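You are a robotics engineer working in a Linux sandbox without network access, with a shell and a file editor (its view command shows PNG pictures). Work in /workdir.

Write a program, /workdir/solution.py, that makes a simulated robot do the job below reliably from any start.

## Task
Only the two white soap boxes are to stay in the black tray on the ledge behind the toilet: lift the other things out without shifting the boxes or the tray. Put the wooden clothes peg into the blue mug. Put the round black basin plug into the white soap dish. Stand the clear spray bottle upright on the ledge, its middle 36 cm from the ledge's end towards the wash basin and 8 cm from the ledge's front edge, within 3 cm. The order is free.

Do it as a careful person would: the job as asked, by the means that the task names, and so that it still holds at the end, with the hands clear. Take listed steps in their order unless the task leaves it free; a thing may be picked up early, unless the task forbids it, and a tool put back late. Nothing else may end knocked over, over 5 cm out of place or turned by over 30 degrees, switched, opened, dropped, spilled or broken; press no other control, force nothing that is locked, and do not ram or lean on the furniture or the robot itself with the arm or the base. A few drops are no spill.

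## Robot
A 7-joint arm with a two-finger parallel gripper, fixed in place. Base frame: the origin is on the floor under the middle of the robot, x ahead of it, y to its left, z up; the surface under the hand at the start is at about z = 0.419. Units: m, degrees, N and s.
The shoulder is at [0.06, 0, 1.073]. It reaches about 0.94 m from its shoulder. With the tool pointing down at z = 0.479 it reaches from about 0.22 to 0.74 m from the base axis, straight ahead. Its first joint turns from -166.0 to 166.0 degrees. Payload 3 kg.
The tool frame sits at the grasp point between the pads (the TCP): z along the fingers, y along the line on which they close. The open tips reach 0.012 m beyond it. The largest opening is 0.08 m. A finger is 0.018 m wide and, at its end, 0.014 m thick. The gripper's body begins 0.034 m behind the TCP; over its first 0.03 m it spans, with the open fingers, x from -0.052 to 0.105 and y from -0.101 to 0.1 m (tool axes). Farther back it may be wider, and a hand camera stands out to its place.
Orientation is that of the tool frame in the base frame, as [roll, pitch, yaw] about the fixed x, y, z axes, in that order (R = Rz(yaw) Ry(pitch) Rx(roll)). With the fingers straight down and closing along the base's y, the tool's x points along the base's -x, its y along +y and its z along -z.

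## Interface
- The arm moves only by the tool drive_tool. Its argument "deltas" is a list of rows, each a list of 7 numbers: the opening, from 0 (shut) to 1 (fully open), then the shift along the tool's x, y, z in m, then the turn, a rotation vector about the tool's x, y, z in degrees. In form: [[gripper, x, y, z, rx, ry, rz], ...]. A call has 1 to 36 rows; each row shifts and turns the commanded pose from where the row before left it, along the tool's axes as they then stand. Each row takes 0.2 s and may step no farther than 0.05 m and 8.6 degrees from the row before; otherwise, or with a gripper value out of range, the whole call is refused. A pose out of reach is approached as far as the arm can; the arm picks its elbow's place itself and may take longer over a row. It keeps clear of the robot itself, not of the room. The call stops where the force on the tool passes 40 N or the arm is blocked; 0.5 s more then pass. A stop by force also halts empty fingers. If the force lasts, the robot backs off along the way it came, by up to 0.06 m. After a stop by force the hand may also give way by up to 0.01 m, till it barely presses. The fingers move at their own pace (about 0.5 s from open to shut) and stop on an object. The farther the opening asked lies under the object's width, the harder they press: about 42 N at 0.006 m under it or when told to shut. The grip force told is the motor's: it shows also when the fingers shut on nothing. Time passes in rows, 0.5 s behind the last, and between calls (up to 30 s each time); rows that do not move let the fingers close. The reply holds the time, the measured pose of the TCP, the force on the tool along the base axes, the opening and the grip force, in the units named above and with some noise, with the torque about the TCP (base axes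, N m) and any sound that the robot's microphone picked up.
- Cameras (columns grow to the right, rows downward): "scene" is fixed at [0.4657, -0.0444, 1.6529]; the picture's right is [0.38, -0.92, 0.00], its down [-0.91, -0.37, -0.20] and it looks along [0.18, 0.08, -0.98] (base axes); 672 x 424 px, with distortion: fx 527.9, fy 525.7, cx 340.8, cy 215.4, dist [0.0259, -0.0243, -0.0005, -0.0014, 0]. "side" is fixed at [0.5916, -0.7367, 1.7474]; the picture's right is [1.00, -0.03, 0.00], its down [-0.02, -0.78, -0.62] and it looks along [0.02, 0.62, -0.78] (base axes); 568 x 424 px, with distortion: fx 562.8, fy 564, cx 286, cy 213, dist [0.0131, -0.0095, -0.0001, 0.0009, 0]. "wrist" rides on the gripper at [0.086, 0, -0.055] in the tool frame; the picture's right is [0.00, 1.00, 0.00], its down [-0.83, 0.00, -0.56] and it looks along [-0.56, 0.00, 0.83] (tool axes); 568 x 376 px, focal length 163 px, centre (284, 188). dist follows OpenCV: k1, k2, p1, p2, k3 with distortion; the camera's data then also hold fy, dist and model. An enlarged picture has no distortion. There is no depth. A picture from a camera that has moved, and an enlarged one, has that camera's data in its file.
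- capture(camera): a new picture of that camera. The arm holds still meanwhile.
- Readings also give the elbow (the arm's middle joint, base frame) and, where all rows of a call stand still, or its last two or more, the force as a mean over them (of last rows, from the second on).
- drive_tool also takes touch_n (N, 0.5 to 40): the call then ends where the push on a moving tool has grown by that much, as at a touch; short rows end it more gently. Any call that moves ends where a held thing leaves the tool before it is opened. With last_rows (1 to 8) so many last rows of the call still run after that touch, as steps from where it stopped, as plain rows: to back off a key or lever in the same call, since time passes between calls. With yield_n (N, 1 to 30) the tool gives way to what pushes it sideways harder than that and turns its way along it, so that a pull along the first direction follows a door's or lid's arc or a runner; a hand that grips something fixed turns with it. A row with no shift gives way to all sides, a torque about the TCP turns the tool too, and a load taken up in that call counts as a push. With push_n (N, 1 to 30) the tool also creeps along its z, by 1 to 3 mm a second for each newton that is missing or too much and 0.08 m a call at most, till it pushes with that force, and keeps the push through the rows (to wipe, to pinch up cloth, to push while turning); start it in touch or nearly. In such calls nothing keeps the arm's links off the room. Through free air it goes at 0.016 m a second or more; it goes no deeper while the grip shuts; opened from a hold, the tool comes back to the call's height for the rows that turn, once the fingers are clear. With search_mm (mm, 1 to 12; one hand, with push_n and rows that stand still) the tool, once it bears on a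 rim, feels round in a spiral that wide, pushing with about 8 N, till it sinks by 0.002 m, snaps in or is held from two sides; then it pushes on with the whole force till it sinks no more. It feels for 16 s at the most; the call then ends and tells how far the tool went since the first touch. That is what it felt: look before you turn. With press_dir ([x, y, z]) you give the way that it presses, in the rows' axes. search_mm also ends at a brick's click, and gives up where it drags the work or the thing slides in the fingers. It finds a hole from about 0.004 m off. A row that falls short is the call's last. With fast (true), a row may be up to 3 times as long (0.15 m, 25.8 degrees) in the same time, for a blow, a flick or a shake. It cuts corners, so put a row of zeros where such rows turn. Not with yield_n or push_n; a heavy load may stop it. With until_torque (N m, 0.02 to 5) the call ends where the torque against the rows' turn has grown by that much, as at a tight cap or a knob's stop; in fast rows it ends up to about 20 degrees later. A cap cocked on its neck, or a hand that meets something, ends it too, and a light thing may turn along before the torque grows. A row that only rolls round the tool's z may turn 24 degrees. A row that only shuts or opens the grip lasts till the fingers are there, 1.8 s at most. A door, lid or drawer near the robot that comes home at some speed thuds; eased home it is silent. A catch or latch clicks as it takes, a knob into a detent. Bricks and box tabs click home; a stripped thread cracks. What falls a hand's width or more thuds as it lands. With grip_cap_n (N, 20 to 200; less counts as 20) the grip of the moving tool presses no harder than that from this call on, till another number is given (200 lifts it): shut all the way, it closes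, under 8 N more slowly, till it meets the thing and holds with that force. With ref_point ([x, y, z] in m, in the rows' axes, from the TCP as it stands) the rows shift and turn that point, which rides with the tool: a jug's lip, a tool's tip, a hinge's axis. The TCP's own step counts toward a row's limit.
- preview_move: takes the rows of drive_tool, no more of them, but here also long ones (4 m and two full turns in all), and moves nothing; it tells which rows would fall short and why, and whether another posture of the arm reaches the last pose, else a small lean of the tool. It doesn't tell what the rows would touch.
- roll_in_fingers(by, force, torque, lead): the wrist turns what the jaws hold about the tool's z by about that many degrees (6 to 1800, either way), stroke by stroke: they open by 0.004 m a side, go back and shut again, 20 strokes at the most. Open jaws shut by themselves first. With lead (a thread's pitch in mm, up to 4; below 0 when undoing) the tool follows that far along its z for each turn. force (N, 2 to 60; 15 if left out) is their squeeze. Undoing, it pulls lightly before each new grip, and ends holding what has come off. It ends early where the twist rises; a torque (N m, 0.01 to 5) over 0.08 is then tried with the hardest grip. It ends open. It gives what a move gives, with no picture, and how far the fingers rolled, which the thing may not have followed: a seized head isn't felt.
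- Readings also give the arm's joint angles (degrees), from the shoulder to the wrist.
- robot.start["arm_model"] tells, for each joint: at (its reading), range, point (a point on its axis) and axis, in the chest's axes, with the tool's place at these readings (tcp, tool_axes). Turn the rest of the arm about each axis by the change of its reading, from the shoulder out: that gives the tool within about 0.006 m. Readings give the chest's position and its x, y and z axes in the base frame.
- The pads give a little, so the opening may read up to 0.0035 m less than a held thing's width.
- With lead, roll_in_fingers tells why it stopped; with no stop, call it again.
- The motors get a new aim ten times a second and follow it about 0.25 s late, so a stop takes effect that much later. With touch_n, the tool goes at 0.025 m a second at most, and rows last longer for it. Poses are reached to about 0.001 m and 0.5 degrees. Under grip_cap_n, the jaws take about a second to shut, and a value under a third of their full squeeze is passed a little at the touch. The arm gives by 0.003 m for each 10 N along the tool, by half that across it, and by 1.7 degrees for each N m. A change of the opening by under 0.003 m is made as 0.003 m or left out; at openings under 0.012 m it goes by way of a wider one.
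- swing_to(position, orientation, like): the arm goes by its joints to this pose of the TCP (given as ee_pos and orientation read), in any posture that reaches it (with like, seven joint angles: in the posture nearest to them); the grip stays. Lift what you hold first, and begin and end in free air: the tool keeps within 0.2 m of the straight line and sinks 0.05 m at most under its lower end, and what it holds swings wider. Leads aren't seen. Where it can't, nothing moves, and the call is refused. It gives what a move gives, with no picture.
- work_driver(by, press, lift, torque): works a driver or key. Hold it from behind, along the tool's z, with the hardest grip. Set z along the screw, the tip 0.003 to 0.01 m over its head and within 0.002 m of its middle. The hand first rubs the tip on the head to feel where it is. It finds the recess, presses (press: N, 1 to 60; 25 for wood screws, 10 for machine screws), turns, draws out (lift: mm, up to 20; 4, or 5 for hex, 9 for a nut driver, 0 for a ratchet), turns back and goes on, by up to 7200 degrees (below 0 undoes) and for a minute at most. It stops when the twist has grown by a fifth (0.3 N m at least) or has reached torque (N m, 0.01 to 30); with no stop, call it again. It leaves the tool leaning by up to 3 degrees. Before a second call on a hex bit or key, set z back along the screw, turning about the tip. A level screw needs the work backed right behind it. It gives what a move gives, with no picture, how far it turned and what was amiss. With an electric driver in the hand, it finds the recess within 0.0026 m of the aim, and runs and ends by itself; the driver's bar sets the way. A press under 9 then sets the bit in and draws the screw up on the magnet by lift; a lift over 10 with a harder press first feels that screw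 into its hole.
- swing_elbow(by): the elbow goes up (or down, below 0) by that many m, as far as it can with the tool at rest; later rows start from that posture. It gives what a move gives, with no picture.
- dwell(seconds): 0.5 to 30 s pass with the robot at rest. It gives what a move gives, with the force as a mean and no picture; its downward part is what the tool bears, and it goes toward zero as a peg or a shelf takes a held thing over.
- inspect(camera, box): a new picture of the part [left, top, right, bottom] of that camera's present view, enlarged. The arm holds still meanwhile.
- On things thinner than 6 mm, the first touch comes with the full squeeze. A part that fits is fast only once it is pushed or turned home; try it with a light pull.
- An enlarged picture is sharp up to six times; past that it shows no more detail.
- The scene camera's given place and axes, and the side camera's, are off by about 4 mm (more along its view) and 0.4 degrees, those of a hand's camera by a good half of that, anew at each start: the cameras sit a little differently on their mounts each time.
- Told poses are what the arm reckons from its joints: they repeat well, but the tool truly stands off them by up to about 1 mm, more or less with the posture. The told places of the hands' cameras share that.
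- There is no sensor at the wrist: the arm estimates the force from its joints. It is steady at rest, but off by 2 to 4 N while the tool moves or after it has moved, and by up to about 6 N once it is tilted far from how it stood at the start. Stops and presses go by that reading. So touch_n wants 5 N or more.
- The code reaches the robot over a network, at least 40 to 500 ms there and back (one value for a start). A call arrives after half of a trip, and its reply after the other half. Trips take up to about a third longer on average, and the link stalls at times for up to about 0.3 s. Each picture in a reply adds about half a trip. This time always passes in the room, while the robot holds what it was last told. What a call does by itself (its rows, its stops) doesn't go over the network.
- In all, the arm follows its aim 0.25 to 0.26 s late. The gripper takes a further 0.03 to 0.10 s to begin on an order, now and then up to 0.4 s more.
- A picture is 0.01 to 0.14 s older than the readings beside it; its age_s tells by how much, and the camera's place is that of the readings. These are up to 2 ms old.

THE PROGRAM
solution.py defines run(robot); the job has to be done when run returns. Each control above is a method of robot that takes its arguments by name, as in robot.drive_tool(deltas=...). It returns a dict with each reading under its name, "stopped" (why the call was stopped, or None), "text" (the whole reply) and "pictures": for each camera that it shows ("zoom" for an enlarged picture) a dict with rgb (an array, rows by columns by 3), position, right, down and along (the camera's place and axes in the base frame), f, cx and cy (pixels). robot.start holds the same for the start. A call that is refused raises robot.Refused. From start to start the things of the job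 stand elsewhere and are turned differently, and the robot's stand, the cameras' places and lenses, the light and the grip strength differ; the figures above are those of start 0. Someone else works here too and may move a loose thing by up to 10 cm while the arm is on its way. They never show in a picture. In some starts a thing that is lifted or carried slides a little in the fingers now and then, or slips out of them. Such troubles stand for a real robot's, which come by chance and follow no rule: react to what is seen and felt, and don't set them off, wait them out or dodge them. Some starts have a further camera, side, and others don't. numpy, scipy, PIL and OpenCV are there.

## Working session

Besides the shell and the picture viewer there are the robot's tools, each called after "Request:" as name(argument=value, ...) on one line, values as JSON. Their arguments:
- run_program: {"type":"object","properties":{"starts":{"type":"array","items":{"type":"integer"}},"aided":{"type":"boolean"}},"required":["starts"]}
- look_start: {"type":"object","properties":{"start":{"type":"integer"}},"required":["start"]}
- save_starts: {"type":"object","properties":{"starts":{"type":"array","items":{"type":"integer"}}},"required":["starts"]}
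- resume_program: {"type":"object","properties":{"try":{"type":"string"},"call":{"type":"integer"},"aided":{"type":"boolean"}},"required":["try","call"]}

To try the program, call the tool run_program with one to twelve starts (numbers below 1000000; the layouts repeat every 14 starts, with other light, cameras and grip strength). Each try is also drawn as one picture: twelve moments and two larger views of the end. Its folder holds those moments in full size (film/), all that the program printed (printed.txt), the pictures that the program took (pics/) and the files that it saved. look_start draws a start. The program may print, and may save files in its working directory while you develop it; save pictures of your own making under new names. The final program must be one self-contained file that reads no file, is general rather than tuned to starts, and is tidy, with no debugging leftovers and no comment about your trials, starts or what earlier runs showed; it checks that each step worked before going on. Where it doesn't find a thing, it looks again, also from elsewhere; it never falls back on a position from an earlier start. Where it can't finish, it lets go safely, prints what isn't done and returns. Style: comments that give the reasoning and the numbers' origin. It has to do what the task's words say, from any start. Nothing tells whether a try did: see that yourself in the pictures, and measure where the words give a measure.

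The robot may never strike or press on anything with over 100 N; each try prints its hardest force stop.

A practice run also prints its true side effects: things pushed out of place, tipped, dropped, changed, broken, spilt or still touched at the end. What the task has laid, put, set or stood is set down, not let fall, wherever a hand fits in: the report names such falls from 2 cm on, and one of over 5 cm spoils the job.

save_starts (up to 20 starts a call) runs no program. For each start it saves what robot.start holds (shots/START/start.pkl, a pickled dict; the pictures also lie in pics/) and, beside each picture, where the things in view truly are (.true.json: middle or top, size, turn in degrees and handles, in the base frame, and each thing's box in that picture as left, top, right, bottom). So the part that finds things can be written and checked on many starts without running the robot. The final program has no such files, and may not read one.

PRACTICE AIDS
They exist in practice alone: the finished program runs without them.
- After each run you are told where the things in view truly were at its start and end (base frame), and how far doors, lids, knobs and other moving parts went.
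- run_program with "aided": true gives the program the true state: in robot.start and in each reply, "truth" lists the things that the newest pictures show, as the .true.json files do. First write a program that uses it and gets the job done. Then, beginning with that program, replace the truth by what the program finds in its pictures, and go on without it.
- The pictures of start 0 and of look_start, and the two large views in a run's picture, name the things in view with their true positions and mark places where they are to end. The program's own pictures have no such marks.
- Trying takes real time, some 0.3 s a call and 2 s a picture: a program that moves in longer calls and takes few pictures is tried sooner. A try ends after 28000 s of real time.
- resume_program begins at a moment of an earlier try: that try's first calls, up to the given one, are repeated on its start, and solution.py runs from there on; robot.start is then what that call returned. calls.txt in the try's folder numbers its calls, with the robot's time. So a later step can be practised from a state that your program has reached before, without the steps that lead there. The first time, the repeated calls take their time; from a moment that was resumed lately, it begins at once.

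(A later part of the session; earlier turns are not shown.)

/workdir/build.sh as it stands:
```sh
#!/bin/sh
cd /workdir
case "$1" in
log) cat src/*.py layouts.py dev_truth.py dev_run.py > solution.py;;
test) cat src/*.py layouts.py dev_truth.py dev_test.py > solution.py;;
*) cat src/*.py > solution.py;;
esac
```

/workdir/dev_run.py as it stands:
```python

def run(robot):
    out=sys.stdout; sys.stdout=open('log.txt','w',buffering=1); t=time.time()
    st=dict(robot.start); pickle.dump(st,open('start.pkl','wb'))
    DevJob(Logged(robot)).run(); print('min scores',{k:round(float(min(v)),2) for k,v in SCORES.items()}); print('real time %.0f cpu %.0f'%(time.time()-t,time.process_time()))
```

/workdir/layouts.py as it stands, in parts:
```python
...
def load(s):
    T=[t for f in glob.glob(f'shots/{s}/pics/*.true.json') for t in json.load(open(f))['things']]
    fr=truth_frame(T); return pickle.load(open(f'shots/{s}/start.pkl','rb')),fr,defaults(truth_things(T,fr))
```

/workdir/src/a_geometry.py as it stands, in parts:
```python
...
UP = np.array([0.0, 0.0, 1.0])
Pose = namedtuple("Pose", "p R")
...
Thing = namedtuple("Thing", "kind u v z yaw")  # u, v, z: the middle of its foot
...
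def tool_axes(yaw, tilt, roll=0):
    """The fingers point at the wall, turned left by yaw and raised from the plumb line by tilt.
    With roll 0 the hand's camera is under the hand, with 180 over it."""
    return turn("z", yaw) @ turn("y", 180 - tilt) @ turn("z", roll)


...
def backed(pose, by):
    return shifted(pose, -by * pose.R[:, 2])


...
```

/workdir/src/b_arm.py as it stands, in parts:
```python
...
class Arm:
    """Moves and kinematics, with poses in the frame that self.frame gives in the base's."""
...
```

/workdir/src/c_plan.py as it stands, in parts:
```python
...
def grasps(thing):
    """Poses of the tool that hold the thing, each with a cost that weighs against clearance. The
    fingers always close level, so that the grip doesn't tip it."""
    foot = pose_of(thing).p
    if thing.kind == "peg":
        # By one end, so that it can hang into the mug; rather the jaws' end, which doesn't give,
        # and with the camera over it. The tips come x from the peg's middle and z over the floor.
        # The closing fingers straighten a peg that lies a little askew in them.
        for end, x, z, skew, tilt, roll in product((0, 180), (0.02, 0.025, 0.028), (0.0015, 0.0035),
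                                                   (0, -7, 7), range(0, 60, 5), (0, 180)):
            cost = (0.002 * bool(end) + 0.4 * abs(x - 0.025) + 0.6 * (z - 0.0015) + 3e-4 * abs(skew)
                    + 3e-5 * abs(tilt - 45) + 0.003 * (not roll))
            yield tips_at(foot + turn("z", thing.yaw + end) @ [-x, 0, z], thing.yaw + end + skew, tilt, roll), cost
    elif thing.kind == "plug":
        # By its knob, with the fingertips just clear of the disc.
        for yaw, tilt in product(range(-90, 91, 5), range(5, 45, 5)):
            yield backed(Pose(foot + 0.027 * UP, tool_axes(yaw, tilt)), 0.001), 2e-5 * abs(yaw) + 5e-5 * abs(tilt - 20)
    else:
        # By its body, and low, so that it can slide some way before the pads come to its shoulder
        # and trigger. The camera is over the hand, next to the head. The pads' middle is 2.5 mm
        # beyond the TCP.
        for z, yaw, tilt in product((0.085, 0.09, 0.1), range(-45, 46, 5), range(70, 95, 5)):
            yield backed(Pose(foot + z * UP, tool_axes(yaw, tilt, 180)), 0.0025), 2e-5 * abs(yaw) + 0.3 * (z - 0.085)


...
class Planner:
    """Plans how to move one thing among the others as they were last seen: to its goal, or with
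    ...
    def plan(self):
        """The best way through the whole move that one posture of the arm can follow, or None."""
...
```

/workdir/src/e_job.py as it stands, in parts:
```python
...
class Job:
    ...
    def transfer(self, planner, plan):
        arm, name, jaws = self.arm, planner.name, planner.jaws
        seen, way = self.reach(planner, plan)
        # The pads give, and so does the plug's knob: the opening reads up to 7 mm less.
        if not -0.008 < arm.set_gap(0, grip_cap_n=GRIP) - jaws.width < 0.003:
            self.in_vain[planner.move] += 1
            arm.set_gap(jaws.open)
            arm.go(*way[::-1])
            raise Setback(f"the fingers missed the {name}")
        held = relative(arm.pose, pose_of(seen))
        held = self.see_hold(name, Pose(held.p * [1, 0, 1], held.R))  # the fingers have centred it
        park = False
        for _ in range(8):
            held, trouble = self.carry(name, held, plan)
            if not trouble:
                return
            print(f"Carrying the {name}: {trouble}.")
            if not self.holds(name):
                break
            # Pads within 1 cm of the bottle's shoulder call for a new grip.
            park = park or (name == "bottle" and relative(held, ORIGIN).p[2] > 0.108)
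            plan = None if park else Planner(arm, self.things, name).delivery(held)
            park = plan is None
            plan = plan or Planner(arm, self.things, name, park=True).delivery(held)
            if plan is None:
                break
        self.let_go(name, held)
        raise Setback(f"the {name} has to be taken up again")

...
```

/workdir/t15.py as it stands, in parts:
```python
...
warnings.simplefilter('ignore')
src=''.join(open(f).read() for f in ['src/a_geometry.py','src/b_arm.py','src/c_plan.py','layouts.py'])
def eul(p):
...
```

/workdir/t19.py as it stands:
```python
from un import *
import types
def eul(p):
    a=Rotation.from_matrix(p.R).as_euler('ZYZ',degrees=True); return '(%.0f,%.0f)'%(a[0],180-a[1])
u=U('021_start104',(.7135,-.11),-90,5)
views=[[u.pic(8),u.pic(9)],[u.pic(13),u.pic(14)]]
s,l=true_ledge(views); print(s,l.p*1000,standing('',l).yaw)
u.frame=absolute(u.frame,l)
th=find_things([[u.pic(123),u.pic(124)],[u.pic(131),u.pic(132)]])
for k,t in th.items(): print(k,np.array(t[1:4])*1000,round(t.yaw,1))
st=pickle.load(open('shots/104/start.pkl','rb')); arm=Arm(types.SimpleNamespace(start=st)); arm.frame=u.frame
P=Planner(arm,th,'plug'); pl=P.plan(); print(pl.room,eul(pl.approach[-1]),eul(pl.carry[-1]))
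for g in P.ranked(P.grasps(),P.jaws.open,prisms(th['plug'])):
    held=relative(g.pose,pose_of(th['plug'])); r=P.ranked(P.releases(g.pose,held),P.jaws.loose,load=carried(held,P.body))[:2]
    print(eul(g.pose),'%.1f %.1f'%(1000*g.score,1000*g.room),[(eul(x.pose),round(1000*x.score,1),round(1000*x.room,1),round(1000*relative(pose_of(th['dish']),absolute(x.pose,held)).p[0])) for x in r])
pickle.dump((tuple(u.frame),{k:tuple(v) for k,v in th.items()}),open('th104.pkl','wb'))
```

View /workdir/o.png

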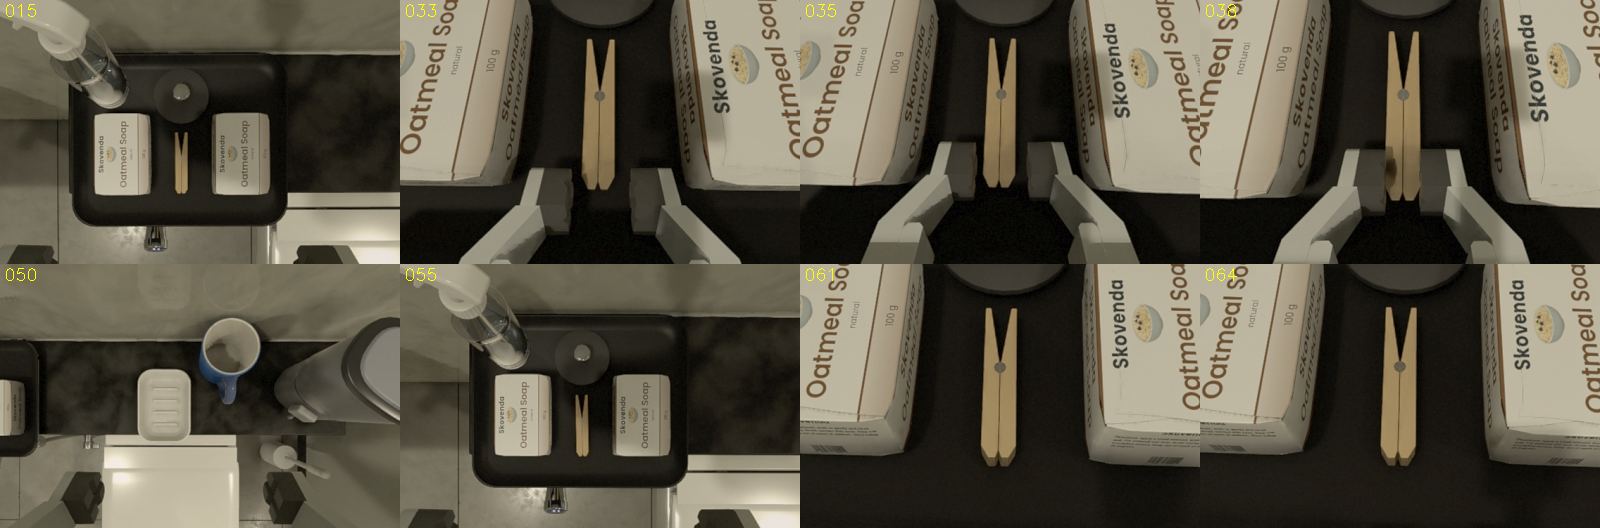

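```bash
cd /workdir && python3 - <<'E'
def sub(p,*pairs):
    s=open(p).read()
    for a,b in pairs:
        assert s.count(a)==1,(p,a,s.count(a))
        s=s.replace(a,b)
    open(p,'w').write(s)
sub('src/c_plan.py',
('''        # By its knob, with the fingertips just clear of the disc.
        for yaw, tilt in product(range(-90, 91, 5), range(5, 45, 5)):
            yield backed(Pose(foot + 0.027 * UP, tool_axes(yaw, tilt)), 0.001), 2e-5 * abs(yaw) + 5e-5 * abs(tilt - 20)
''','''        # By its knob, with the fingertips just clear of the disc. Past a tilt of 25 degrees the camera
        # is under 4 cm high and sees the disc edge on, which tells its distance badly.
        for yaw, tilt in product(range(-90, 91, 5), range(5, 45, 5)):
            cost = 2e-5 * abs(yaw) + 5e-5 * abs(tilt - 20) + 3e-4 * max(0, tilt - 25)
            yield backed(Pose(foot + 0.027 * UP, tool_axes(yaw, tilt)), 0.001), cost
'''))
sub('src/e_job.py',
('''        for _ in range(8):
            held, trouble''','''        for _ in range(12):  # the bottle may slide by 4 mm six times before it has to be parked
            held, trouble'''))
E
awk 'length>120{print FILENAME":"FNR": "length}' src/*.py; python3 t19.py | tail -7; cat > t22.py <<'E'
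import sys,time,types,warnings
warnings.simplefilter('ignore')
exec(''.join(open(f).read() for f in ['src/a_geometry.py','src/b_arm.py','src/c_plan.py','layouts.py']))
def eul(p):
    a=Rotation.from_matrix(p.R).as_euler('ZYZ',degrees=True); return '(%.0f,%.0f)'%(a[0],180-a[1])
rng=np.random.default_rng(1)
for s in range(14):
    out=[]
    for k in range(4 if s!=6 else 10):
        st,fr,th=load(s); arm=Arm(types.SimpleNamespace(start=st)); arm.frame=fr
        th={n:t._replace(u=t.u+.0012*rng.standard_normal(),v=t.v+.0012*rng.standard_normal()) for n,t in th.items()}
        th['peg']=Thing('peg',th['mug'].u,th['mug'].v,.005,0.)
        pl=Planner(arm,th,'plug').plan()
        out.append('%.1f %s'%(1000*pl.room,eul(pl.approach[-1])) if pl else 'none')
    print(s,'; '.join(out))
E
python3 t22.py
```

```text
peg [  50.58 -578.62    5.  ] 0.0
0.0060679195 (20,20) (40,20)
(20,20) 6.6 7.0 [('(40,20)', np.float32(2.7), np.float32(6.1), 13), ('(-45,20)', np.float32(0.7), np.float32(4.2), 13)]
(25,20) 3.0 3.5 [('(40,20)', np.float32(2.7), np.float32(6.1), 13), ('(-45,20)', np.float32(0.7), np.float32(4.2), 13)]
(20,15) 2.9 3.5 [('(35,15)', np.float32(2.7), np.float32(6.0), 13), ('(40,15)', np.float32(1.7), np.float32(5.1), 13)]
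(10,35) -0.2 3.7 [('(-40,35)', np.float32(5.8), np.float32(8.0), 7), ('(-45,35)', np.float32(4.6), np.float32(8.1), 13)]
(10,40) -1.2 4.5 [('(-40,40)', np.float32(6.0), np.float32(8.2), 7), ('(-45,40)', np.float32(5.5), np.float32(7.8), 7)]
0 7.1 (20,20); 6.9 (20,20); 7.2 (20,20); 7.2 (20,20)
1 7.2 (20,20); 6.1 (20,20); 7.2 (20,20); 7.2 (20,20)
2 7.2 (20,20); 7.2 (20,20); 7.2 (20,20); 7.2 (20,20)
3 5.6 (20,20); 6.5 (20,20); 7.2 (20,20); 7.2 (20,20)
4 7.2 (20,20); 6.7 (20,20); 7.9 (20,15); 7.2 (20,20)
5 7.2 (20,20); 7.2 (20,20); 7.2 (20,20); 7.2 (20,20)
6 7.2 (20,20); 6.0 (20,20); 5.7 (20,20); 5.6 (20,20); 7.2 (20,20); 5.8 (20,20); 4.9 (20,20); 6.2 (20,20); 7.2 (20,20); 5.8 (10,35)
7 6.3 (20,20); 7.2 (20,20); 6.7 (20,20); 7.2 (20,20)
8 7.2 (20,20); 7.2 (20,20); 7.2 (20,20); 5.0 (20,20)
9 4.5 (20,20); 5.7 (20,20); 7.2 (20,20); 5.6 (20,20)
10 6.5 (20,20); 4.9 (20,20); 6.7 (20,20); 7.2 (20,20)
11 6.9 (20,20); 7.2 (20,20); 7.8 (20,15); 7.2 (20,20)
12 7.2 (20,20); 7.7 (20,15); 7.2 (20,20); 7.2 (20,20)
13 6.9 (20,20); 7.2 (20,20); 7.2 (20,20); 7.2 (20,20)
```

```bash
cd /workdir && ./build.sh && cp solution.py bak/final_v2.py && md5sum solution.py
```

```text
39223b5ed593de86fc598b15268ef6a8  solution.py
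```

Request:
run_program(starts=[112,113,114,115,116,117,118,119,120,121,124,125], aided=false)

```text
start 112: the program ran to its end; ended at 265 s after 267 calls; force stops 0; side effects: none; picture: runs/023_start112/film.png
truly, at the start (base frame, m): clothes peg middle [0.665, 0.211, 0.598], turned 0.0 degrees; mug middle [0.728, -0.199, 0.636], turned 0.0 degrees; plain spray bottle middle [0.755, 0.3, 0.675], turned -110.0 degrees; toilet ledge top [0.714, -0.11, 0.589], turned -90.0 degrees; basin plug middle [0.745, 0.215, 0.608], turned -90.0 degrees; soap dish middle [0.7, -0.099, 0.601], turned 0.0 degrees; flush button middle [0.735, -0.14, 0.998], slid to -0.0 (shut 0.0, open 0.012); dispenser lid middle [0.725, -0.344, 0.771], turned -125.0 degrees; dispenser key middle [0.688, -0.318, 0.639], slid to -0.0 (shut 0.0, open 0.008)
truly, at the end (base frame, m): clothes peg middle [0.713, -0.196, 0.618], turned 142.0 degrees; mug middle [0.728, -0.199, 0.636], turned 0.0 degrees; plain spray bottle middle [0.714, -0.01, 0.671], turned -94.0 degrees; toilet ledge top [0.714, -0.11, 0.589], turned -90.0 degrees; basin plug middle [0.702, -0.095, 0.613], turned -137.0 degrees; soap dish middle [0.7, -0.099, 0.601], turned 0.0 degrees; plain spray trigger middle [0.716, 0.015, 0.763], turned to -0.0 degrees (shut 0.0, open 22.0); plain spray head middle [0.714, -0.004, 0.695], turned -94.0 degrees; soap box middle [0.675, 0.282, 0.61], turned 0.0 degrees; soap box middle [0.675, 0.148, 0.61], turned 0.0 degrees; tray middle [0.692, 0.217, 0.597], turned -90.0 degrees; flush button middle [0.735, -0.14, 0.998], slid to -0.0 (shut 0.0, open 0.012); hand spray middle [0.568, 0.252, 0.445], turned -90.0 degrees
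truly, parts that move: flush button slides from 0 (shut) to 12 (open) mm: -0 at the start, -0 to -0 on the way, -0 at the end; dispenser key slides from 0 (shut) to 8 (open) mm: -0 at the start, -0 to -0 on the way, -0 at the end; plain spray trigger turns from 0 (shut) to 22 (open) degrees: -0 at the start, -0 to -0 on the way, -0 at the end; beige jaw turns from 0 (shut) to 16 (open) degrees: -0 at the start, -0 to -0 on the way, -0 at the end; angle valve knob turns from 0 (shut) to 90 (open) degrees: 90 at the start, 90 to 90 on the way, 90 at the end; toilet lid turns from 0 (shut) to 99 (open) degrees: -0 at the start, -0 to -0 on the way, -0 at the end; toilet seat turns from 0 (shut) to 97 (open) degrees: -0 at the start, -0 to -0 on the way, -0 at the end
Carrying the bottle: it slid in the fingers.
Carrying the bottle: it slid in the fingers.
Done: only the soap boxes are left in the tray.

start 113: the program ran to its end; ended at 265 s after 254 calls; force stops 0; side effects: none; picture: runs/023_start113/film.png
truly, at the start (base frame, m): clothes peg middle [0.356, 0.655, 0.598], turned 45.0 degrees; mug middle [0.692, 0.408, 0.636], turned 45.0 degrees; plain spray bottle middle [0.357, 0.781, 0.675], turned -65.0 degrees; toilet ledge top [0.617, 0.462, 0.589], turned -45.0 degrees; basin plug middle [0.41, 0.714, 0.608], turned -45.0 degrees; soap dish middle [0.602, 0.459, 0.601], turned 45.0 degrees; flush button middle [0.654, 0.456, 0.998], slid to -0.0 (shut 0.0, open 0.012); dispenser lid middle [0.793, 0.304, 0.771], turned -80.0 degrees; dispenser key middle [0.747, 0.296, 0.639], slid to -0.0 (shut 0.0, open 0.008); soap box middle [0.408, 0.617, 0.61], turned 45.0 degrees; wall soap dispenser middle [0.785, 0.302, 0.677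], turned -80.0 degrees
truly, at the end (base frame, m): clothes peg middle [0.691, 0.404, 0.63], turned -169.0 degrees; mug middle [0.692, 0.408, 0.636], turned 45.0 degrees; plain spray bottle middle [0.547, 0.532, 0.671], turned -80.0 degrees; toilet ledge top [0.617, 0.462, 0.589], turned -45.0 degrees; basin plug middle [0.6, 0.46, 0.613], turned -95.0 degrees; soap dish middle [0.602, 0.459, 0.601], turned 45.0 degrees; plain spray trigger middle [0.542, 0.557, 0.763], turned to -0.0 degrees (shut 0.0, open 22.0); plain spray head middle [0.546, 0.538, 0.695], turned -80.0 degrees; soap box middle [0.313, 0.712, 0.61], turned 45.0 degrees; soap box middle [0.408, 0.617, 0.61], turned 45.0 degrees; tray middle [0.371, 0.678, 0.597], turned -45.0 degrees; flush button middle [0.654, 0.456, 0.998], slid to -0.0 (shut 0.0, open 0.012); hand spray middle [0.259, 0.615, 0.445], turned -45.0 degrees
truly, parts that move: flush button slides from 0 (shut) to 12 (open) mm: -0 at the start, -0 to -0 on the way, -0 at the end; dispenser key slides from 0 (shut) to 8 (open) mm: -0 at the start, -0 to -0 on the way, -0 at the end; beige jaw turns from 0 (shut) to 16 (open) degrees: -0 at the start, -0 to -0 on the way, -0 at the end; plain spray trigger turns from 0 (shut) to 22 (open) degrees: -0 at the start, -0 to -0 on the way, -0 at the end; angle valve knob turns from 0 (shut) to 90 (open) degrees: 90 at the start, 90 to 90 on the way, 90 at the end; toilet lid turns from 0 (shut) to 99 (open) degrees: -0 at the start, -0 to -0 on the way, -0 at the end; toilet seat turns from 0 (shut) to 97 (open) degrees: -0 at the start, -0 to -0 on the way, -0 at the end
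Done: only the soap boxes are left in the tray.

start 114: the program ran to its end; ended at 355 s after 289 calls; force stops 0; side effects: none; picture: runs/023_start114/film.png
truly, at the start (base frame, m): clothes peg middle [0.665, 0.211, 0.598], turned 0.0 degrees; mug middle [0.728, -0.209, 0.636], turned 0.0 degrees; plain spray bottle middle [0.755, 0.3, 0.675], turned -110.0 degrees; toilet ledge top [0.713, -0.11, 0.589], turned -90.0 degrees; basin plug middle [0.745, 0.215, 0.608], turned -90.0 degrees; soap dish middle [0.7, -0.109, 0.601], turned 0.0 degrees; plain spray head middle [0.757, 0.305, 0.699], turned -110.0 degrees; flush button middle [0.735, -0.14, 0.998], slid to -0.0 (shut 0.0, open 0.012); soap box middle [0.675, 0.148, 0.61], turned 0.0 degrees; beige jaw middle [0.661, 0.219, 0.598], turned to -0.0 degrees (shut 0.0, open 16.0); soap box middle [0.675, 0.282, 0.61], turned 0.0 degrees; tray middle [0.692, 0.217, 0.597], turned -90.0 degrees
truly, at the end (base frame, m): clothes peg middle [0.725, -0.207, 0.631], turned 173.0 degrees; mug middle [0.728, -0.209, 0.636], turned 0.0 degrees; plain spray bottle middle [0.71, -0.011, 0.671], turned -94.0 degrees; toilet ledge top [0.713, -0.11, 0.589], turned -90.0 degrees; basin plug middle [0.699, -0.107, 0.613], turned -140.0 degrees; soap dish middle [0.7, -0.109, 0.601], turned 0.0 degrees; plain spray trigger middle [0.712, 0.014, 0.763], turned to -0.0 degrees (shut 0.0, open 22.0); plain spray head middle [0.711, -0.005, 0.695], turned -94.0 degrees; soap box middle [0.675, 0.282, 0.61], turned 0.0 degrees; soap box middle [0.675, 0.148, 0.61], turned 0.0 degrees; tray middle [0.692, 0.217, 0.597], turned -90.0 degrees; flush button middle [0.735, -0.14, 0.998],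 slid to -0.0 (shut 0.0, open 0.012); hand spray trigger middle [0.61, 0.252, 0.465], turned to -0.0 degrees (shut 0.0, open 10.0); hand spray middle [0.568, 0.252, 0.445], turned -90.0 degrees
truly, parts that move: flush button slides from 0 (shut) to 12 (open) mm: -0 at the start, -0 to -0 on the way, -0 at the end; beige jaw turns from 0 (shut) to 16 (open) degrees: -0 at the start, -0 to -0 on the way, -0 at the end; dispenser key slides from 0 (shut) to 8 (open) mm: -0 at the start, -0 to -0 on the way, -0 at the end; hand spray trigger turns from 0 (shut) to 10 (open) degrees: -0 at the start, -0 to -0 on the way, -0 at the end; plain spray trigger turns from 0 (shut) to 22 (open) degrees: -0 at the start, -0 to -0 on the way, -0 at the end; toilet lid turns from 0 (shut) to 99 (open) degrees: -0 at the start, -0 to -0 on the way, -0 at the end; toilet seat turns from 0 (shut) to 97 (open) degrees: -0 at the start, -0 to -0 on the way, -0 at the end
Setback: the peg isn't where it was.
Carrying the peg: it slid in the fingers.
Carrying the bottle: it slid in the fingers.
Done: only the soap boxes are left in the tray.

start 115: the program ran to its end; ended at 339 s after 262 calls; force stops 0; side effects: none; picture: runs/023_start115/film.png
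truly, at the start (base frame, m): clothes peg middle [0.765, 0.161, 0.598], turned 0.0 degrees; mug middle [0.828, -0.293, 0.636], turned 0.0 degrees; plain spray bottle middle [0.855, 0.25, 0.675], turned -110.0 degrees; toilet ledge top [0.813, -0.16, 0.589], turned -90.0 degrees; basin plug middle [0.845, 0.165, 0.608], turned -90.0 degrees; soap dish middle [0.789, -0.194, 0.601], turned 180.0 degrees; flush button middle [0.835, -0.19, 0.998], slid to -0.0 (shut 0.0, open 0.012)
truly, at the end (base frame, m): clothes peg middle [0.823, -0.295, 0.63], turned 168.0 degrees; mug middle [0.828, -0.293, 0.636], turned 0.0 degrees; plain spray bottle middle [0.813, -0.061, 0.671], turned -124.0 degrees; toilet ledge top [0.813, -0.16, 0.589], turned -90.0 degrees; basin plug middle [0.788, -0.192, 0.613], turned -135.0 degrees; soap dish middle [0.789, -0.194, 0.601], turned 180.0 degrees; plain spray trigger middle [0.827, -0.04, 0.763], turned to -0.0 degrees (shut 0.0, open 22.0); plain spray head middle [0.816, -0.056, 0.695], turned -124.0 degrees; soap box middle [0.775, 0.232, 0.61], turned 0.0 degrees; soap box middle [0.775, 0.098, 0.61], turned 0.0 degrees; tray middle [0.792, 0.166, 0.597], turned -90.0 degrees; flush button middle [0.835, -0.19, 0.998], slid to -0.0 (shut 0.0, open 0.012); hand spray trigger middle [0.71, 0.202, 0.465], turned to -0.0 degrees (shut 0.0, open 10.0); hand spray middle [0.668, 0.202, 0.445], turned -90.0 degrees
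truly, parts that move: flush button slides from 0 (shut) to 12 (open) mm: -0 at the start, -0 to -0 on the way, -0 at the end; beige jaw turns from 0 (shut) to 16 (open) degrees: -0 at the start, -0 to -0 on the way, -0 at the end; dispenser key slides from 0 (shut) to 8 (open) mm: -0 at the start, -0 to -0 on the way, -0 at the end; hand spray trigger turns from 0 (shut) to 10 (open) degrees: -0 at the start, -0 to -0 on the way, -0 at the end; plain spray trigger turns from 0 (shut) to 22 (open) degrees: -0 at the start, -0 to -0 on the way, -0 at the end; angle valve knob turns from 0 (shut) to 90 (open) degrees: 90 at the start, 90 to 90 on the way, 90 at the end; toilet lid turns from 0 (shut) to 99 (open) degrees: -0 at the start, -0 to -0 on the way, -0 at the end; toilet seat turns from 0 (shut) to 97 (open) degrees: -0 at the start, -0 to -0 on the way, -0 at the end
Done: only the soap boxes are left in the tray.

start 116: the program ran to its end; ended at 287 s after 259 calls; force stops 0; side effects: none; picture: runs/023_start116/film.png
truly, at the start (base frame, m): clothes peg middle [0.665, 0.261, 0.598], turned 0.0 degrees; mug middle [0.703, -0.18, 0.636], turned 0.0 degrees; plain spray bottle middle [0.755, 0.35, 0.675], turned -110.0 degrees; toilet ledge top [0.713, -0.06, 0.589], turned -90.0 degrees; basin plug middle [0.745, 0.265, 0.608], turned -90.0 degrees; soap dish middle [0.675, -0.08, 0.601], turned 0.0 degrees; plain spray head middle [0.757, 0.355, 0.699], turned -110.0 degrees; plain spray trigger middle [0.764, 0.373, 0.767], turned to -0.0 degrees (shut 0.0, open 22.0); soap box middle [0.675, 0.332, 0.61], turned 0.0 degrees; beige jaw middle [0.662, 0.269, 0.598], turned to -0.0 degrees (shut 0.0, open 16.0)
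truly, at the end (base frame, m): clothes peg middle [0.699, -0.184, 0.631], turned 148.0 degrees; mug middle [0.703, -0.18, 0.636], turned 0.0 degrees; plain spray bottle middle [0.712, 0.041, 0.671], turned -113.0 degrees; toilet ledge top [0.713, -0.06, 0.589], turned -90.0 degrees; basin plug middle [0.678, -0.079, 0.613], turned -140.0 degrees; soap dish middle [0.675, -0.08, 0.601], turned 0.0 degrees; plain spray trigger middle [0.722, 0.064, 0.763], turned to -0.0 degrees (shut 0.0, open 22.0); plain spray head middle [0.714, 0.047, 0.695], turned -113.0 degrees; soap box middle [0.675, 0.332, 0.61], turned 0.0 degrees; soap box middle [0.675, 0.198, 0.61], turned 0.0 degrees; tray middle [0.692, 0.267, 0.597], turned -90.0 degrees; flush button middle [0.735, -0.09, 0.998], slid to -0.0 (shut 0.0, open 0.012); hand spray trigger middle [0.61, 0.302, 0.465], turned to -0.0 degrees (shut 0.0, open 10.0); hand spray middle [0.568, 0.302, 0.445], turned -90.0 degrees
truly, parts that move: plain spray trigger turns from 0 (shut) to 22 (open) degrees: -0 at the start, -0 to -0 on the way, -0 at the end; beige jaw turns from 0 (shut) to 16 (open) degrees: -0 at the start, -0 to -0 on the way, -0 at the end; flush button slides from 0 (shut) to 12 (open) mm: -0 at the start, -0 to -0 on the way, -0 at the end; dispenser key slides from 0 (shut) to 8 (open) mm: -0 at the start, -0 to -0 on the way, -0 at the end; hand spray trigger turns from 0 (shut) to 10 (open) degrees: -0 at the start, -0 to -0 on the way, -0 at the end; angle valve knob turns from 0 (shut) to 90 (open) degrees: 90 at the start, 90 to 90 on the way, 90 at the end; toilet lid turns from 0 (shut) to 99 (open) degrees: -0 at the start, -0 to -0 on the way, -0 at the end; toilet seat turns from 0 (shut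) to 97 (open) degrees: -0 at the start, -0 to -0 on the way, -0 at the end
Carrying the bottle: it slid in the fingers.
Done: only the soap boxes are left in the tray.

start 117: the program ran to its end; ended at 287 s after 256 calls; force stops 0; side effects: none; picture: runs/023_start117/film.png
truly, at the start (base frame, m): clothes peg middle [0.321, 0.62, 0.598], turned 45.0 degrees; mug middle [0.66, 0.334, 0.636], turned 45.0 degrees; plain spray bottle middle [0.322, 0.746, 0.675], turned -65.0 degrees; toilet ledge top [0.582, 0.427, 0.589], turned -45.0 degrees; basin plug middle [0.375, 0.679, 0.608], turned -45.0 degrees; soap dish middle [0.569, 0.385, 0.601], turned 45.0 degrees
truly, at the end (base frame, m): clothes peg middle [0.661, 0.324, 0.63], turned 170.0 degrees; mug middle [0.66, 0.334, 0.636], turned 45.0 degrees; plain spray bottle middle [0.51, 0.499, 0.671], turned -69.0 degrees; toilet ledge top [0.582, 0.427, 0.589], turned -45.0 degrees; basin plug middle [0.57, 0.388, 0.613], turned -94.0 degrees; soap dish middle [0.569, 0.385, 0.601], turned 45.0 degrees; plain spray trigger middle [0.501, 0.523, 0.763], turned to -0.0 degrees (shut 0.0, open 22.0); plain spray head middle [0.508, 0.505, 0.695], turned -69.0 degrees; soap box middle [0.278, 0.677, 0.61], turned 45.0 degrees; soap box middle [0.373, 0.582, 0.61], turned 45.0 degrees; tray middle [0.336, 0.643, 0.597], turned -45.0 degrees; flush button middle [0.618, 0.42, 0.998], slid to -0.0 (shut 0.0, open 0.012); hand spray trigger middle [0.253, 0.609, 0.465], turned to -0.0 degrees (shut 0.0, open 10.0); hand spray middle [0.223, 0.58, 0.445], turned -45.0 degrees
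truly, parts that move: plain spray trigger turns from 0 (shut) to 22 (open) degrees: -0 at the start, -0 to -0 on the way, -0 at the end; beige jaw turns from 0 (shut) to 16 (open) degrees: -0 at the start, -0 to -0 on the way, -0 at the end; flush button slides from 0 (shut) to 12 (open) mm: -0 at the start, -0 to -0 on the way, -0 at the end; dispenser key slides from 0 (shut) to 8 (open) mm: -0 at the start, -0 to -0 on the way, -0 at the end; hand spray trigger turns from 0 (shut) to 10 (open) degrees: -0 at the start, -0 to -0 on the way, -0 at the end; angle valve knob turns from 0 (shut) to 90 (open) degrees: 90 at the start, 90 to 90 on the way, 90 at the end; toilet lid turns from 0 (shut) to 99 (open) degrees: -0 at the start, -0 to -0 on the way, -0 at the end; toilet seat turns from 0 (shut) to 97 (open) degrees: -0 at the start, -0 to -0 on the way, -0 at the end
Done: only the soap boxes are left in the tray.

start 118: the program ran to its end; ended at 281 s after 264 calls; force stops 0; side effects: none; picture: runs/023_start118/film.png
truly, at the start (base frame, m): clothes peg middle [0.665, 0.211, 0.598], turned 0.0 degrees; mug middle [0.701, -0.23, 0.636], turned 0.0 degrees; plain spray bottle middle [0.755, 0.3, 0.675], turned -110.0 degrees; toilet ledge top [0.713, -0.11, 0.589], turned -90.0 degrees; basin plug middle [0.745, 0.215, 0.608], turned -90.0 degrees; soap dish middle [0.731, -0.119, 0.601], turned -15.0 degrees; plain spray head middle [0.757, 0.305, 0.699], turned -110.0 degrees; plain spray trigger middle [0.764, 0.323, 0.767], turned to -0.0 degrees (shut 0.0, open 22.0)
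truly, at the end (base frame, m): clothes peg middle [0.696, -0.236, 0.631], turned 152.0 degrees; mug middle [0.701, -0.23, 0.636], turned 0.0 degrees; plain spray bottle middle [0.714, -0.012, 0.671], turned -95.0 degrees; toilet ledge top [0.713, -0.11, 0.589], turned -90.0 degrees; basin plug middle [0.718, -0.115, 0.613], turned -72.0 degrees; soap dish middle [0.731, -0.119, 0.601], turned -15.0 degrees; plain spray trigger middle [0.716, 0.013, 0.763], turned to -0.0 degrees (shut 0.0, open 22.0); plain spray head middle [0.714, -0.006, 0.695], turned -95.0 degrees; soap box middle [0.675, 0.282, 0.61], turned 0.0 degrees; soap box middle [0.675, 0.148, 0.61], turned 0.0 degrees; tray middle [0.692, 0.217, 0.597], turned -90.0 degrees; flush button middle [0.735, -0.14, 0.998], slid to -0.0 (shut 0.0, open 0.012); hand spray middle [0.568, 0.252, 0.445], turned -90.0 degrees
truly, parts that move: plain spray trigger turns from 0 (shut) to 22 (open) degrees: -0 at the start, -0 to -0 on the way, -0 at the end; beige jaw turns from 0 (shut) to 16 (open) degrees: -0 at the start, -0 to -0 on the way, -0 at the end; flush button slides from 0 (shut) to 12 (open) mm: -0 at the start, -0 to -0 on the way, -0 at the end; dispenser key slides from 0 (shut) to 8 (open) mm: -0 at the start, -0 to -0 on the way, -0 at the end; angle valve knob turns from 0 (shut) to 90 (open) degrees: 90 at the start, 90 to 90 on the way, 90 at the end; toilet lid turns from 0 (shut) to 99 (open) degrees: -0 at the start, -0 to -0 on the way, -0 at the end; toilet seat turns from 0 (shut) to 97 (open) degrees: -0 at the start, -0 to -0 on the way, -0 at the end
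Done: only the soap boxes are left in the tray.

start 119: the program ran to its end; ended at 286 s after 277 calls; force stops 0; side effects: none; picture: runs/023_start119/film.png
truly, at the start (base frame, m): clothes peg middle [0.356, 0.655, 0.598], turned 45.0 degrees; mug middle [0.72, 0.396, 0.636], turned -132.0 degrees; plain spray bottle middle [0.357, 0.781, 0.675], turned -65.0 degrees; toilet ledge top [0.618, 0.462, 0.589], turned -45.0 degrees; basin plug middle [0.41, 0.714, 0.608], turned -45.0 degrees; soap dish middle [0.607, 0.424, 0.601], turned 45.0 degrees; flush button middle [0.654, 0.456, 0.998], slid to -0.0 (shut 0.0, open 0.012); plain spray head middle [0.355, 0.787, 0.699], turned -65.0 degrees; soap box middle [0.408, 0.617, 0.61], turned 45.0 degrees
truly, at the end (base frame, m): clothes peg middle [0.731, 0.413, 0.618], turned 10.0 degrees; mug middle [0.72, 0.396, 0.636], turned -132.0 degrees; plain spray bottle middle [0.547, 0.533, 0.671], turned -79.0 degrees; toilet ledge top [0.618, 0.462, 0.589], turned -45.0 degrees; basin plug middle [0.607, 0.424, 0.613], turned -75.0 degrees; soap dish middle [0.608, 0.424, 0.601], turned 45.0 degrees; plain spray trigger middle [0.542, 0.558, 0.763], turned to -0.0 degrees (shut 0.0, open 22.0); plain spray head middle [0.546, 0.539, 0.695], turned -79.0 degrees; soap box middle [0.313, 0.712, 0.61], turned 45.0 degrees; soap box middle [0.408, 0.617, 0.61], turned 45.0 degrees; tray middle [0.371, 0.678, 0.597], turned -45.0 degrees; flush button middle [0.654, 0.456, 0.998], slid to -0.0 (shut 0.0, open 0.012); hand spray trigger middle [0.288, 0.645, 0.465], turned to -0.0 degrees (shut 0.0, open 10.0); hand spray middle [0.259, 0.615, 0.445], turned -45.0 degrees
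truly, parts that move: flush button slides from 0 (shut) to 12 (open) mm: -0 at the start, -0 to -0 on the way, -0 at the end; plain spray trigger turns from 0 (shut) to 22 (open) degrees: -0 at the start, -0 to -0 on the way, -0 at the end; beige jaw turns from 0 (shut) to 16 (open) degrees: -0 at the start, -0 to -0 on the way, -0 at the end; dispenser key slides from 0 (shut) to 8 (open) mm: -0 at the start, -0 to -0 on the way, -0 at the end; hand spray trigger turns from 0 (shut) to 10 (open) degrees: -0 at the start, -0 to -0 on the way, -0 at the end; angle valve knob turns from 0 (shut) to 90 (open) degrees: 90 at the start, 90 to 90 on the way, 90 at the end; toilet lid turns from 0 (shut) to 99 (open) degrees: -0 at the start, -0 to -0 on the way, -0 at the end; toilet seat turns from 0 (shut) to 97 (open) degrees: -0 at the start, -0 to -0 on the way, -0 at the end
Setback: the peg isn't where it was.
Done: only the soap boxes are left in the tray.

start 120: the program ran to its end; ended at 325 s after 263 calls; force stops 0; side effects: none; picture: runs/023_start120/film.png
truly, at the start (base frame, m): clothes peg middle [0.715, 0.211, 0.598], turned 0.0 degrees; mug middle [0.778, -0.265, 0.636], turned 0.0 degrees; plain spray bottle middle [0.805, 0.3, 0.675], turned -110.0 degrees; toilet ledge top [0.764, -0.11, 0.589], turned -90.0 degrees; basin plug middle [0.795, 0.215, 0.608], turned -90.0 degrees; soap dish middle [0.75, -0.128, 0.601], turned 95.0 degrees; flush button middle [0.785, -0.14, 0.998], slid to -0.0 (shut 0.0, open 0.012)
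truly, at the end (base frame, m): clothes peg middle [0.775, -0.263, 0.631], turned 173.0 degrees; mug middle [0.778, -0.265, 0.636], turned 0.0 degrees; plain spray bottle middle [0.762, -0.011, 0.671], turned -120.0 degrees; toilet ledge top [0.764, -0.11, 0.589], turned -90.0 degrees; basin plug middle [0.753, -0.129, 0.613], turned -125.0 degrees; soap dish middle [0.75, -0.128, 0.601], turned 95.0 degrees; plain spray trigger middle [0.775, 0.011, 0.763], turned to -0.0 degrees (shut 0.0, open 22.0); plain spray head middle [0.766, -0.005, 0.695], turned -120.0 degrees; soap box middle [0.725, 0.282, 0.61], turned 0.0 degrees; soap box middle [0.725, 0.148, 0.61], turned 0.0 degrees; tray middle [0.742, 0.217, 0.597], turned -90.0 degrees; flush button middle [0.785, -0.14, 0.998], slid to -0.0 (shut 0.0, open 0.012); hand spray middle [0.618, 0.252, 0.445], turned -90.0 degrees
truly, parts that move: flush button slides from 0 (shut) to 12 (open) mm: -0 at the start, -0 to -0 on the way, -0 at the end; dispenser key slides from 0 (shut) to 8 (open) mm: -0 at the start, -0 to -0 on the way, -0 at the end; plain spray trigger turns from 0 (shut) to 22 (open) degrees: -0 at the start, -0 to -0 on the way, -0 at the end; beige jaw turns from 0 (shut) to 16 (open) degrees: -0 at the start, -0 to -0 on the way, -0 at the end; angle valve knob turns from 0 (shut) to 90 (open) degrees: 90 at the start, 90 to 90 on the way, 90 at the end; toilet lid turns from 0 (shut) to 99 (open) degrees: -0 at the start, -0 to -0 on the way, -0 at the end; toilet seat turns from 0 (shut) to 97 (open) degrees: -0 at the start, -0 to -0 on the way, -0 at the end
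Done: only the soap boxes are left in the tray.

start 121: the program ran to its end; ended at 253 s after 259 calls; force stops 0; side effects: none; picture: runs/023_start121/film.png
truly, at the start (base frame, m): clothes peg middle [0.62, -0.321, 0.598], turned -45.0 degrees; mug middle [0.333, -0.696, 0.636], turned -45.0 degrees; plain spray bottle middle [0.746, -0.322, 0.675], turned -155.0 degrees; toilet ledge top [0.427, -0.582, 0.589], turned -135.0 degrees; basin plug middle [0.679, -0.375, 0.608], turned -135.0 degrees; soap dish middle [0.406, -0.59, 0.601], turned -1.0 degrees; plain spray head middle [0.751, -0.319, 0.699], turned -155.0 degrees; plain spray trigger middle [0.769, -0.311, 0.767], turned to -0.0 degrees (shut 0.0, open 22.0); beige jaw middle [0.622, -0.313, 0.598], turned to -0.0 degrees (shut 0.0, open 16.0); soap box middle [0.677, -0.278, 0.61], turned -45.0 degrees; soap box middle [0.582, -0.373, 0.61], turned -45.0 degrees; tray middle [0.643, -0.336, 0.597], turned -135.0 degrees
truly, at the end (base frame, m): clothes peg middle [0.329, -0.701, 0.632], turned 93.0 degrees; mug middle [0.333, -0.696, 0.636], turned -45.0 degrees; plain spray bottle middle [0.496, -0.51, 0.671], turned -145.0 degrees; toilet ledge top [0.427, -0.582, 0.589], turned -135.0 degrees; basin plug middle [0.407, -0.59, 0.613], turned -180.0 degrees; soap dish middle [0.406, -0.59, 0.601], turned -1.0 degrees; plain spray trigger middle [0.517, -0.496, 0.763], turned to -0.0 degrees (shut 0.0, open 22.0); plain spray head middle [0.501, -0.507, 0.695], turned -145.0 degrees; soap box middle [0.677, -0.278, 0.61], turned -45.0 degrees; soap box middle [0.582, -0.373, 0.61], turned -45.0 degrees; tray middle [0.643, -0.336, 0.597], turned -135.0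 degrees; flush button middle [0.42, -0.618, 0.998], slid to -0.0 (shut 0.0, open 0.012); hand spray middle [0.58, -0.223, 0.445], turned -135.0 degrees
truly, parts that move: plain spray trigger turns from 0 (shut) to 22 (open) degrees: -0 at the start, -0 to -0 on the way, -0 at the end; beige jaw turns from 0 (shut) to 16 (open) degrees: -0 at the start, -0 to -0 on the way, -0 at the end; flush button slides from 0 (shut) to 12 (open) mm: -0 at the start, -0 to -0 on the way, -0 at the end; dispenser key slides from 0 (shut) to 8 (open) mm: -0 at the start, -0 to -0 on the way, -0 at the end; angle valve knob turns from 0 (shut) to 90 (open) degrees: 90 at the start, 90 to 90 on the way, 90 at the end; toilet lid turns from 0 (shut) to 99 (open) degrees: -0 at the start, -0 to -0 on the way, -0 at the end; toilet seat turns from 0 (shut) to 97 (open) degrees: -0 at the start, -0 to -0 on the way, -0 at the end
Carrying the peg: it slid in the fingers.
Done: only the soap boxes are left in the tray.

start 124: the program ran to its end; ended at 368 s after 301 calls; force stops 0; side effects: none; picture: runs/023_start124/film.png
truly, at the start (base frame, m): clothes peg middle [0.497, 0.372, 0.598], turned 45.0 degrees; mug middle [0.831, 0.127, 0.636], turned 45.0 degrees; plain spray bottle middle [0.499, 0.499, 0.675], turned -65.0 degrees; toilet ledge top [0.759, 0.179, 0.589], turned -45.0 degrees; basin plug middle [0.552, 0.431, 0.608], turned -45.0 degrees; soap dish middle [0.741, 0.178, 0.601], turned 45.0 degrees; flush button middle [0.795, 0.173, 0.998], slid to -0.0 (shut 0.0, open 0.012)
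truly, at the end (base frame, m): clothes peg middle [0.82, 0.115, 0.623], turned 109.0 degrees; mug middle [0.832, 0.127, 0.636], turned 45.0 degrees; plain spray bottle middle [0.69, 0.248, 0.671], turned -44.0 degrees; toilet ledge top [0.759, 0.179, 0.589], turned -45.0 degrees; basin plug middle [0.739, 0.179, 0.613], turned -95.0 degrees; soap dish middle [0.741, 0.178, 0.601], turned 45.0 degrees; plain spray trigger middle [0.672, 0.265, 0.763], turned to -0.0 degrees (shut 0.0, open 22.0); plain spray head middle [0.685, 0.252, 0.695], turned -44.0 degrees; soap box middle [0.455, 0.429, 0.61], turned 45.0 degrees; soap box middle [0.55, 0.334, 0.61], turned 45.0 degrees; tray middle [0.513, 0.395, 0.597], turned -45.0 degrees; flush button middle [0.795, 0.173, 0.998], slid to -0.0 (shut 0.0, open 0.012); hand spray trigger middle [0.43, 0.362, 0.465], turned to -0.0 degrees (shut 0.0, open 10.0); hand spray middle [0.4, 0.332, 0.445], turned -45.0 degrees
truly, parts that move: flush button slides from 0 (shut) to 12 (open) mm: -0 at the start, -0 to -0 on the way, -0 at the end; dispenser key slides from 0 (shut) to 8 (open) mm: -0 at the start, -0 to -0 on the way, -0 at the end; beige jaw turns from 0 (shut) to 16 (open) degrees: -0 at the start, -0 to -0 on the way, -0 at the end; hand spray trigger turns from 0 (shut) to 10 (open) degrees: -0 at the start, -0 to -0 on the way, -0 at the end; plain spray trigger turns from 0 (shut) to 22 (open) degrees: -0 at the start, -0 to -0 on the way, -0 at the end; angle valve knob turns from 0 (shut) to 90 (open) degrees: 90 at the start, 90 to 90 on the way, 90 at the end; toilet lid turns from 0 (shut) to 99 (open) degrees: -0 at the start, -0 to -0 on the way, -0 at the end; toilet seat turns from 0 (shut) to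 97 (open) degrees: -0 at the start, -0 to -0 on the way, -0 at the end
Setback: the peg isn't where it was.
Carrying the peg: it slid in the fingers.
Setback: the peg has to be taken up again.
Carrying the bottle: it slid in the fingers.
Done: only the soap boxes are left in the tray.

start 125: the program ran to its end; ended at 257 s after 262 calls; force stops 0; side effects: none; picture: runs/023_start125/film.png
truly, at the start (base frame, m): clothes peg middle [0.497, 0.372, 0.598], turned 45.0 degrees; mug middle [0.831, 0.127, 0.636], turned 45.0 degrees; plain spray bottle middle [0.499, 0.499, 0.675], turned -65.0 degrees; toilet ledge top [0.759, 0.179, 0.589], turned -45.0 degrees; basin plug middle [0.552, 0.431, 0.608], turned -45.0 degrees; soap dish middle [0.741, 0.178, 0.601], turned 45.0 degrees; plain spray head middle [0.496, 0.504, 0.699], turned -65.0 degrees; plain spray trigger middle [0.488, 0.521, 0.767], turned to -0.0 degrees (shut 0.0, open 22.0); soap box middle [0.455, 0.429, 0.61], turned 45.0 degrees; beige jaw middle [0.49, 0.375, 0.598], turned to -0.0 degrees (shut 0.0, open 16.0); tray middle [0.513, 0.395, 0.597], turned -45.0 degrees; soap box middle [0.549, 0.334, 0.61], turned 45.0 degrees
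truly, at the end (base frame, m): clothes peg middle [0.818, 0.119, 0.618], turned 6.0 degrees; mug middle [0.831, 0.127, 0.636], turned 45.0 degrees; plain spray bottle middle [0.688, 0.251, 0.671], turned -50.0 degrees; toilet ledge top [0.759, 0.179, 0.589], turned -45.0 degrees; basin plug middle [0.742, 0.182, 0.613], turned -95.0 degrees; soap dish middle [0.741, 0.178, 0.601], turned 45.0 degrees; plain spray trigger middle [0.672, 0.27, 0.763], turned to -0.0 degrees (shut 0.0, open 22.0); plain spray head middle [0.684, 0.256, 0.695], turned -50.0 degrees; soap box middle [0.455, 0.429, 0.61], turned 45.0 degrees; soap box middle [0.549, 0.334, 0.61], turned 45.0 degrees; tray middle [0.513, 0.395, 0.597], turned -45.0 degrees; flush button middle [0.795, 0.173, 0.998], slid to -0.0 (shut 0.0, open 0.012); hand spray middle [0.4, 0.332, 0.445], turned -45.0 degrees
truly, parts that move: plain spray trigger turns from 0 (shut) to 22 (open) degrees: -0 at the start, -0 to -0 on the way, -0 at the end; beige jaw turns from 0 (shut) to 16 (open) degrees: -0 at the start, -0 to -0 on the way, -0 at the end; flush button slides from 0 (shut) to 12 (open) mm: -0 at the start, -0 to -0 on the way, -0 at the end; dispenser key slides from 0 (shut) to 8 (open) mm: -0 at the start, -0 to -0 on the way, -0 at the end; angle valve knob turns from 0 (shut) to 90 (open) degrees: 90 at the start, 90 to 90 on the way, 90 at the end; toilet lid turns from 0 (shut) to 99 (open) degrees: -0 at the start, -0 to -0 on the way, -0 at the end; toilet seat turns from 0 (shut) to 97 (open) degrees: -0 at the start, -0 to -0 on the way, -0 at the end
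Carrying the bottle: it slid in the fingers.
Done: only the soap boxes are left in the tray.
```

```bash
cd /workdir
cat > meas.py <<'E'
import numpy as np
# start: ledge top, ledge yaw, bottle, peg, mug, mug yaw, plug, dish
D={112:((.714,-.11),-90,(.714,-.01),(.713,-.196),(.728,-.199),0,(.702,-.095),(.7,-.099)),
113:((.617,.462),-45,(.547,.532),(.691,.404),(.692,.408),45,(.6,.46),(.602,.459)),
114:((.713,-.11),-90,(.71,-.011),(.725,-.207),(.728,-.209),0,(.699,-.107),(.7,-.109)),
115:((.813,-.16),-90,(.813,-.061),(.823,-.295),(.828,-.293),0,(.788,-.192),(.789,-.194)),
116:((.713,-.06),-90,(.712,.041),(.699,-.184),(.703,-.18),0,(.678,-.079),(.675,-.08)),
117:((.582,.427),-45,(.51,.499),(.661,.324),(.66,.334),45,(.57,.388),(.569,.385)),
118:((.713,-.11),-90,(.714,-.012),(.696,-.236),(.701,-.23),0,(.718,-.115),(.731,-.119)),
119:((.618,.462),-45,(.547,.533),(.731,.413),(.72,.396),-132,(.607,.424),(.608,.424)),
120:((.764,-.11),-90,(.762,-.011),(.775,-.263),(.778,-.265),0,(.753,-.129),(.75,-.128)),
121:((.427,-.582),-135,(.496,-.51),(.329,-.701),(.333,-.696),-45,(.407,-.59),(.406,-.59)),
124:((.759,.179),-45,(.69,.248),(.82,.115),(.832,.127),45,(.739,.179),(.741,.178)),
125:((.759,.179),-45,(.688,.251),(.818,.119),(.831,.127),45,(.742,.182),(.741,.178))}
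d=lambda a:np.array([np.cos(np.radians(a)),np.sin(np.radians(a))]); n=lambda v:round(1000*np.linalg.norm(v))
for s,(top,yaw,b,peg,mug,my,plug,dish) in D.items():
    print(s,'bottle off goal',n(np.array(top)-.1*d(yaw)-b),'peg off mug axis',n(np.array(mug)-.0185*d(my)-peg),'plug off dish middle',n(np.subtract(plug,dish)))
E
python3 meas.py; ls runs/023_start124/pics | grep png | sed -n 4,52p | tr '\n' ' '
```

```text
112 bottle off goal 0 peg off mug axis 5 plug off dish middle 4
113 bottle off goal 1 peg off mug axis 15 plug off dish middle 2
114 bottle off goal 3 peg off mug axis 16 plug off dish middle 2
115 bottle off goal 1 peg off mug axis 14 plug off dish middle 2
116 bottle off goal 1 peg off mug axis 15 plug off dish middle 3
117 bottle off goal 2 peg off mug axis 14 plug off dish middle 3
118 bottle off goal 2 peg off mug axis 15 plug off dish middle 14
119 bottle off goal 0 peg off mug axis 4 plug off dish middle 1
120 bottle off goal 2 peg off mug axis 16 plug off dish middle 3
121 bottle off goal 2 peg off mug axis 20 plug off dish middle 1
124 bottle off goal 2 peg off mug axis 2 plug off dish middle 2
125 bottle off goal 1 peg off mug axis 5 plug off dish middle 4
004_zoom.png 008_wrist.png 009_zoom.png 013_wrist.png 014_zoom.png 019_zoom.png 021_zoom.png 028_wrist.png 029_zoom.png 032_wrist.png 033_zoom.png 038_zoom.png 040_zoom.png 043_zoom.png 045_zoom.png 047_zoom.png 049_zoom.png 052_zoom.png 063_wrist.png 064_zoom.png 068_wrist.png 069_zoom.png 081_zoom.png 083_zoom.png 085_zoom.png 088_zoom.png 090_zoom.png 092_zoom.png 094_zoom.png 097_zoom.png 100_zoom.png 105_zoom.png 109_zoom.png 114_zoom.png 118_zoom.png 123_zoom.png 127_zoom.png 132_zoom.png 136_zoom.png 140_zoom.png 145_zoom.png 149_zoom.png 154_zoom.png 162_wrist.png 163_zoom.png 167_wrist.png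 168_zoom.png 174_zoom.png 176_zoom.png 
```

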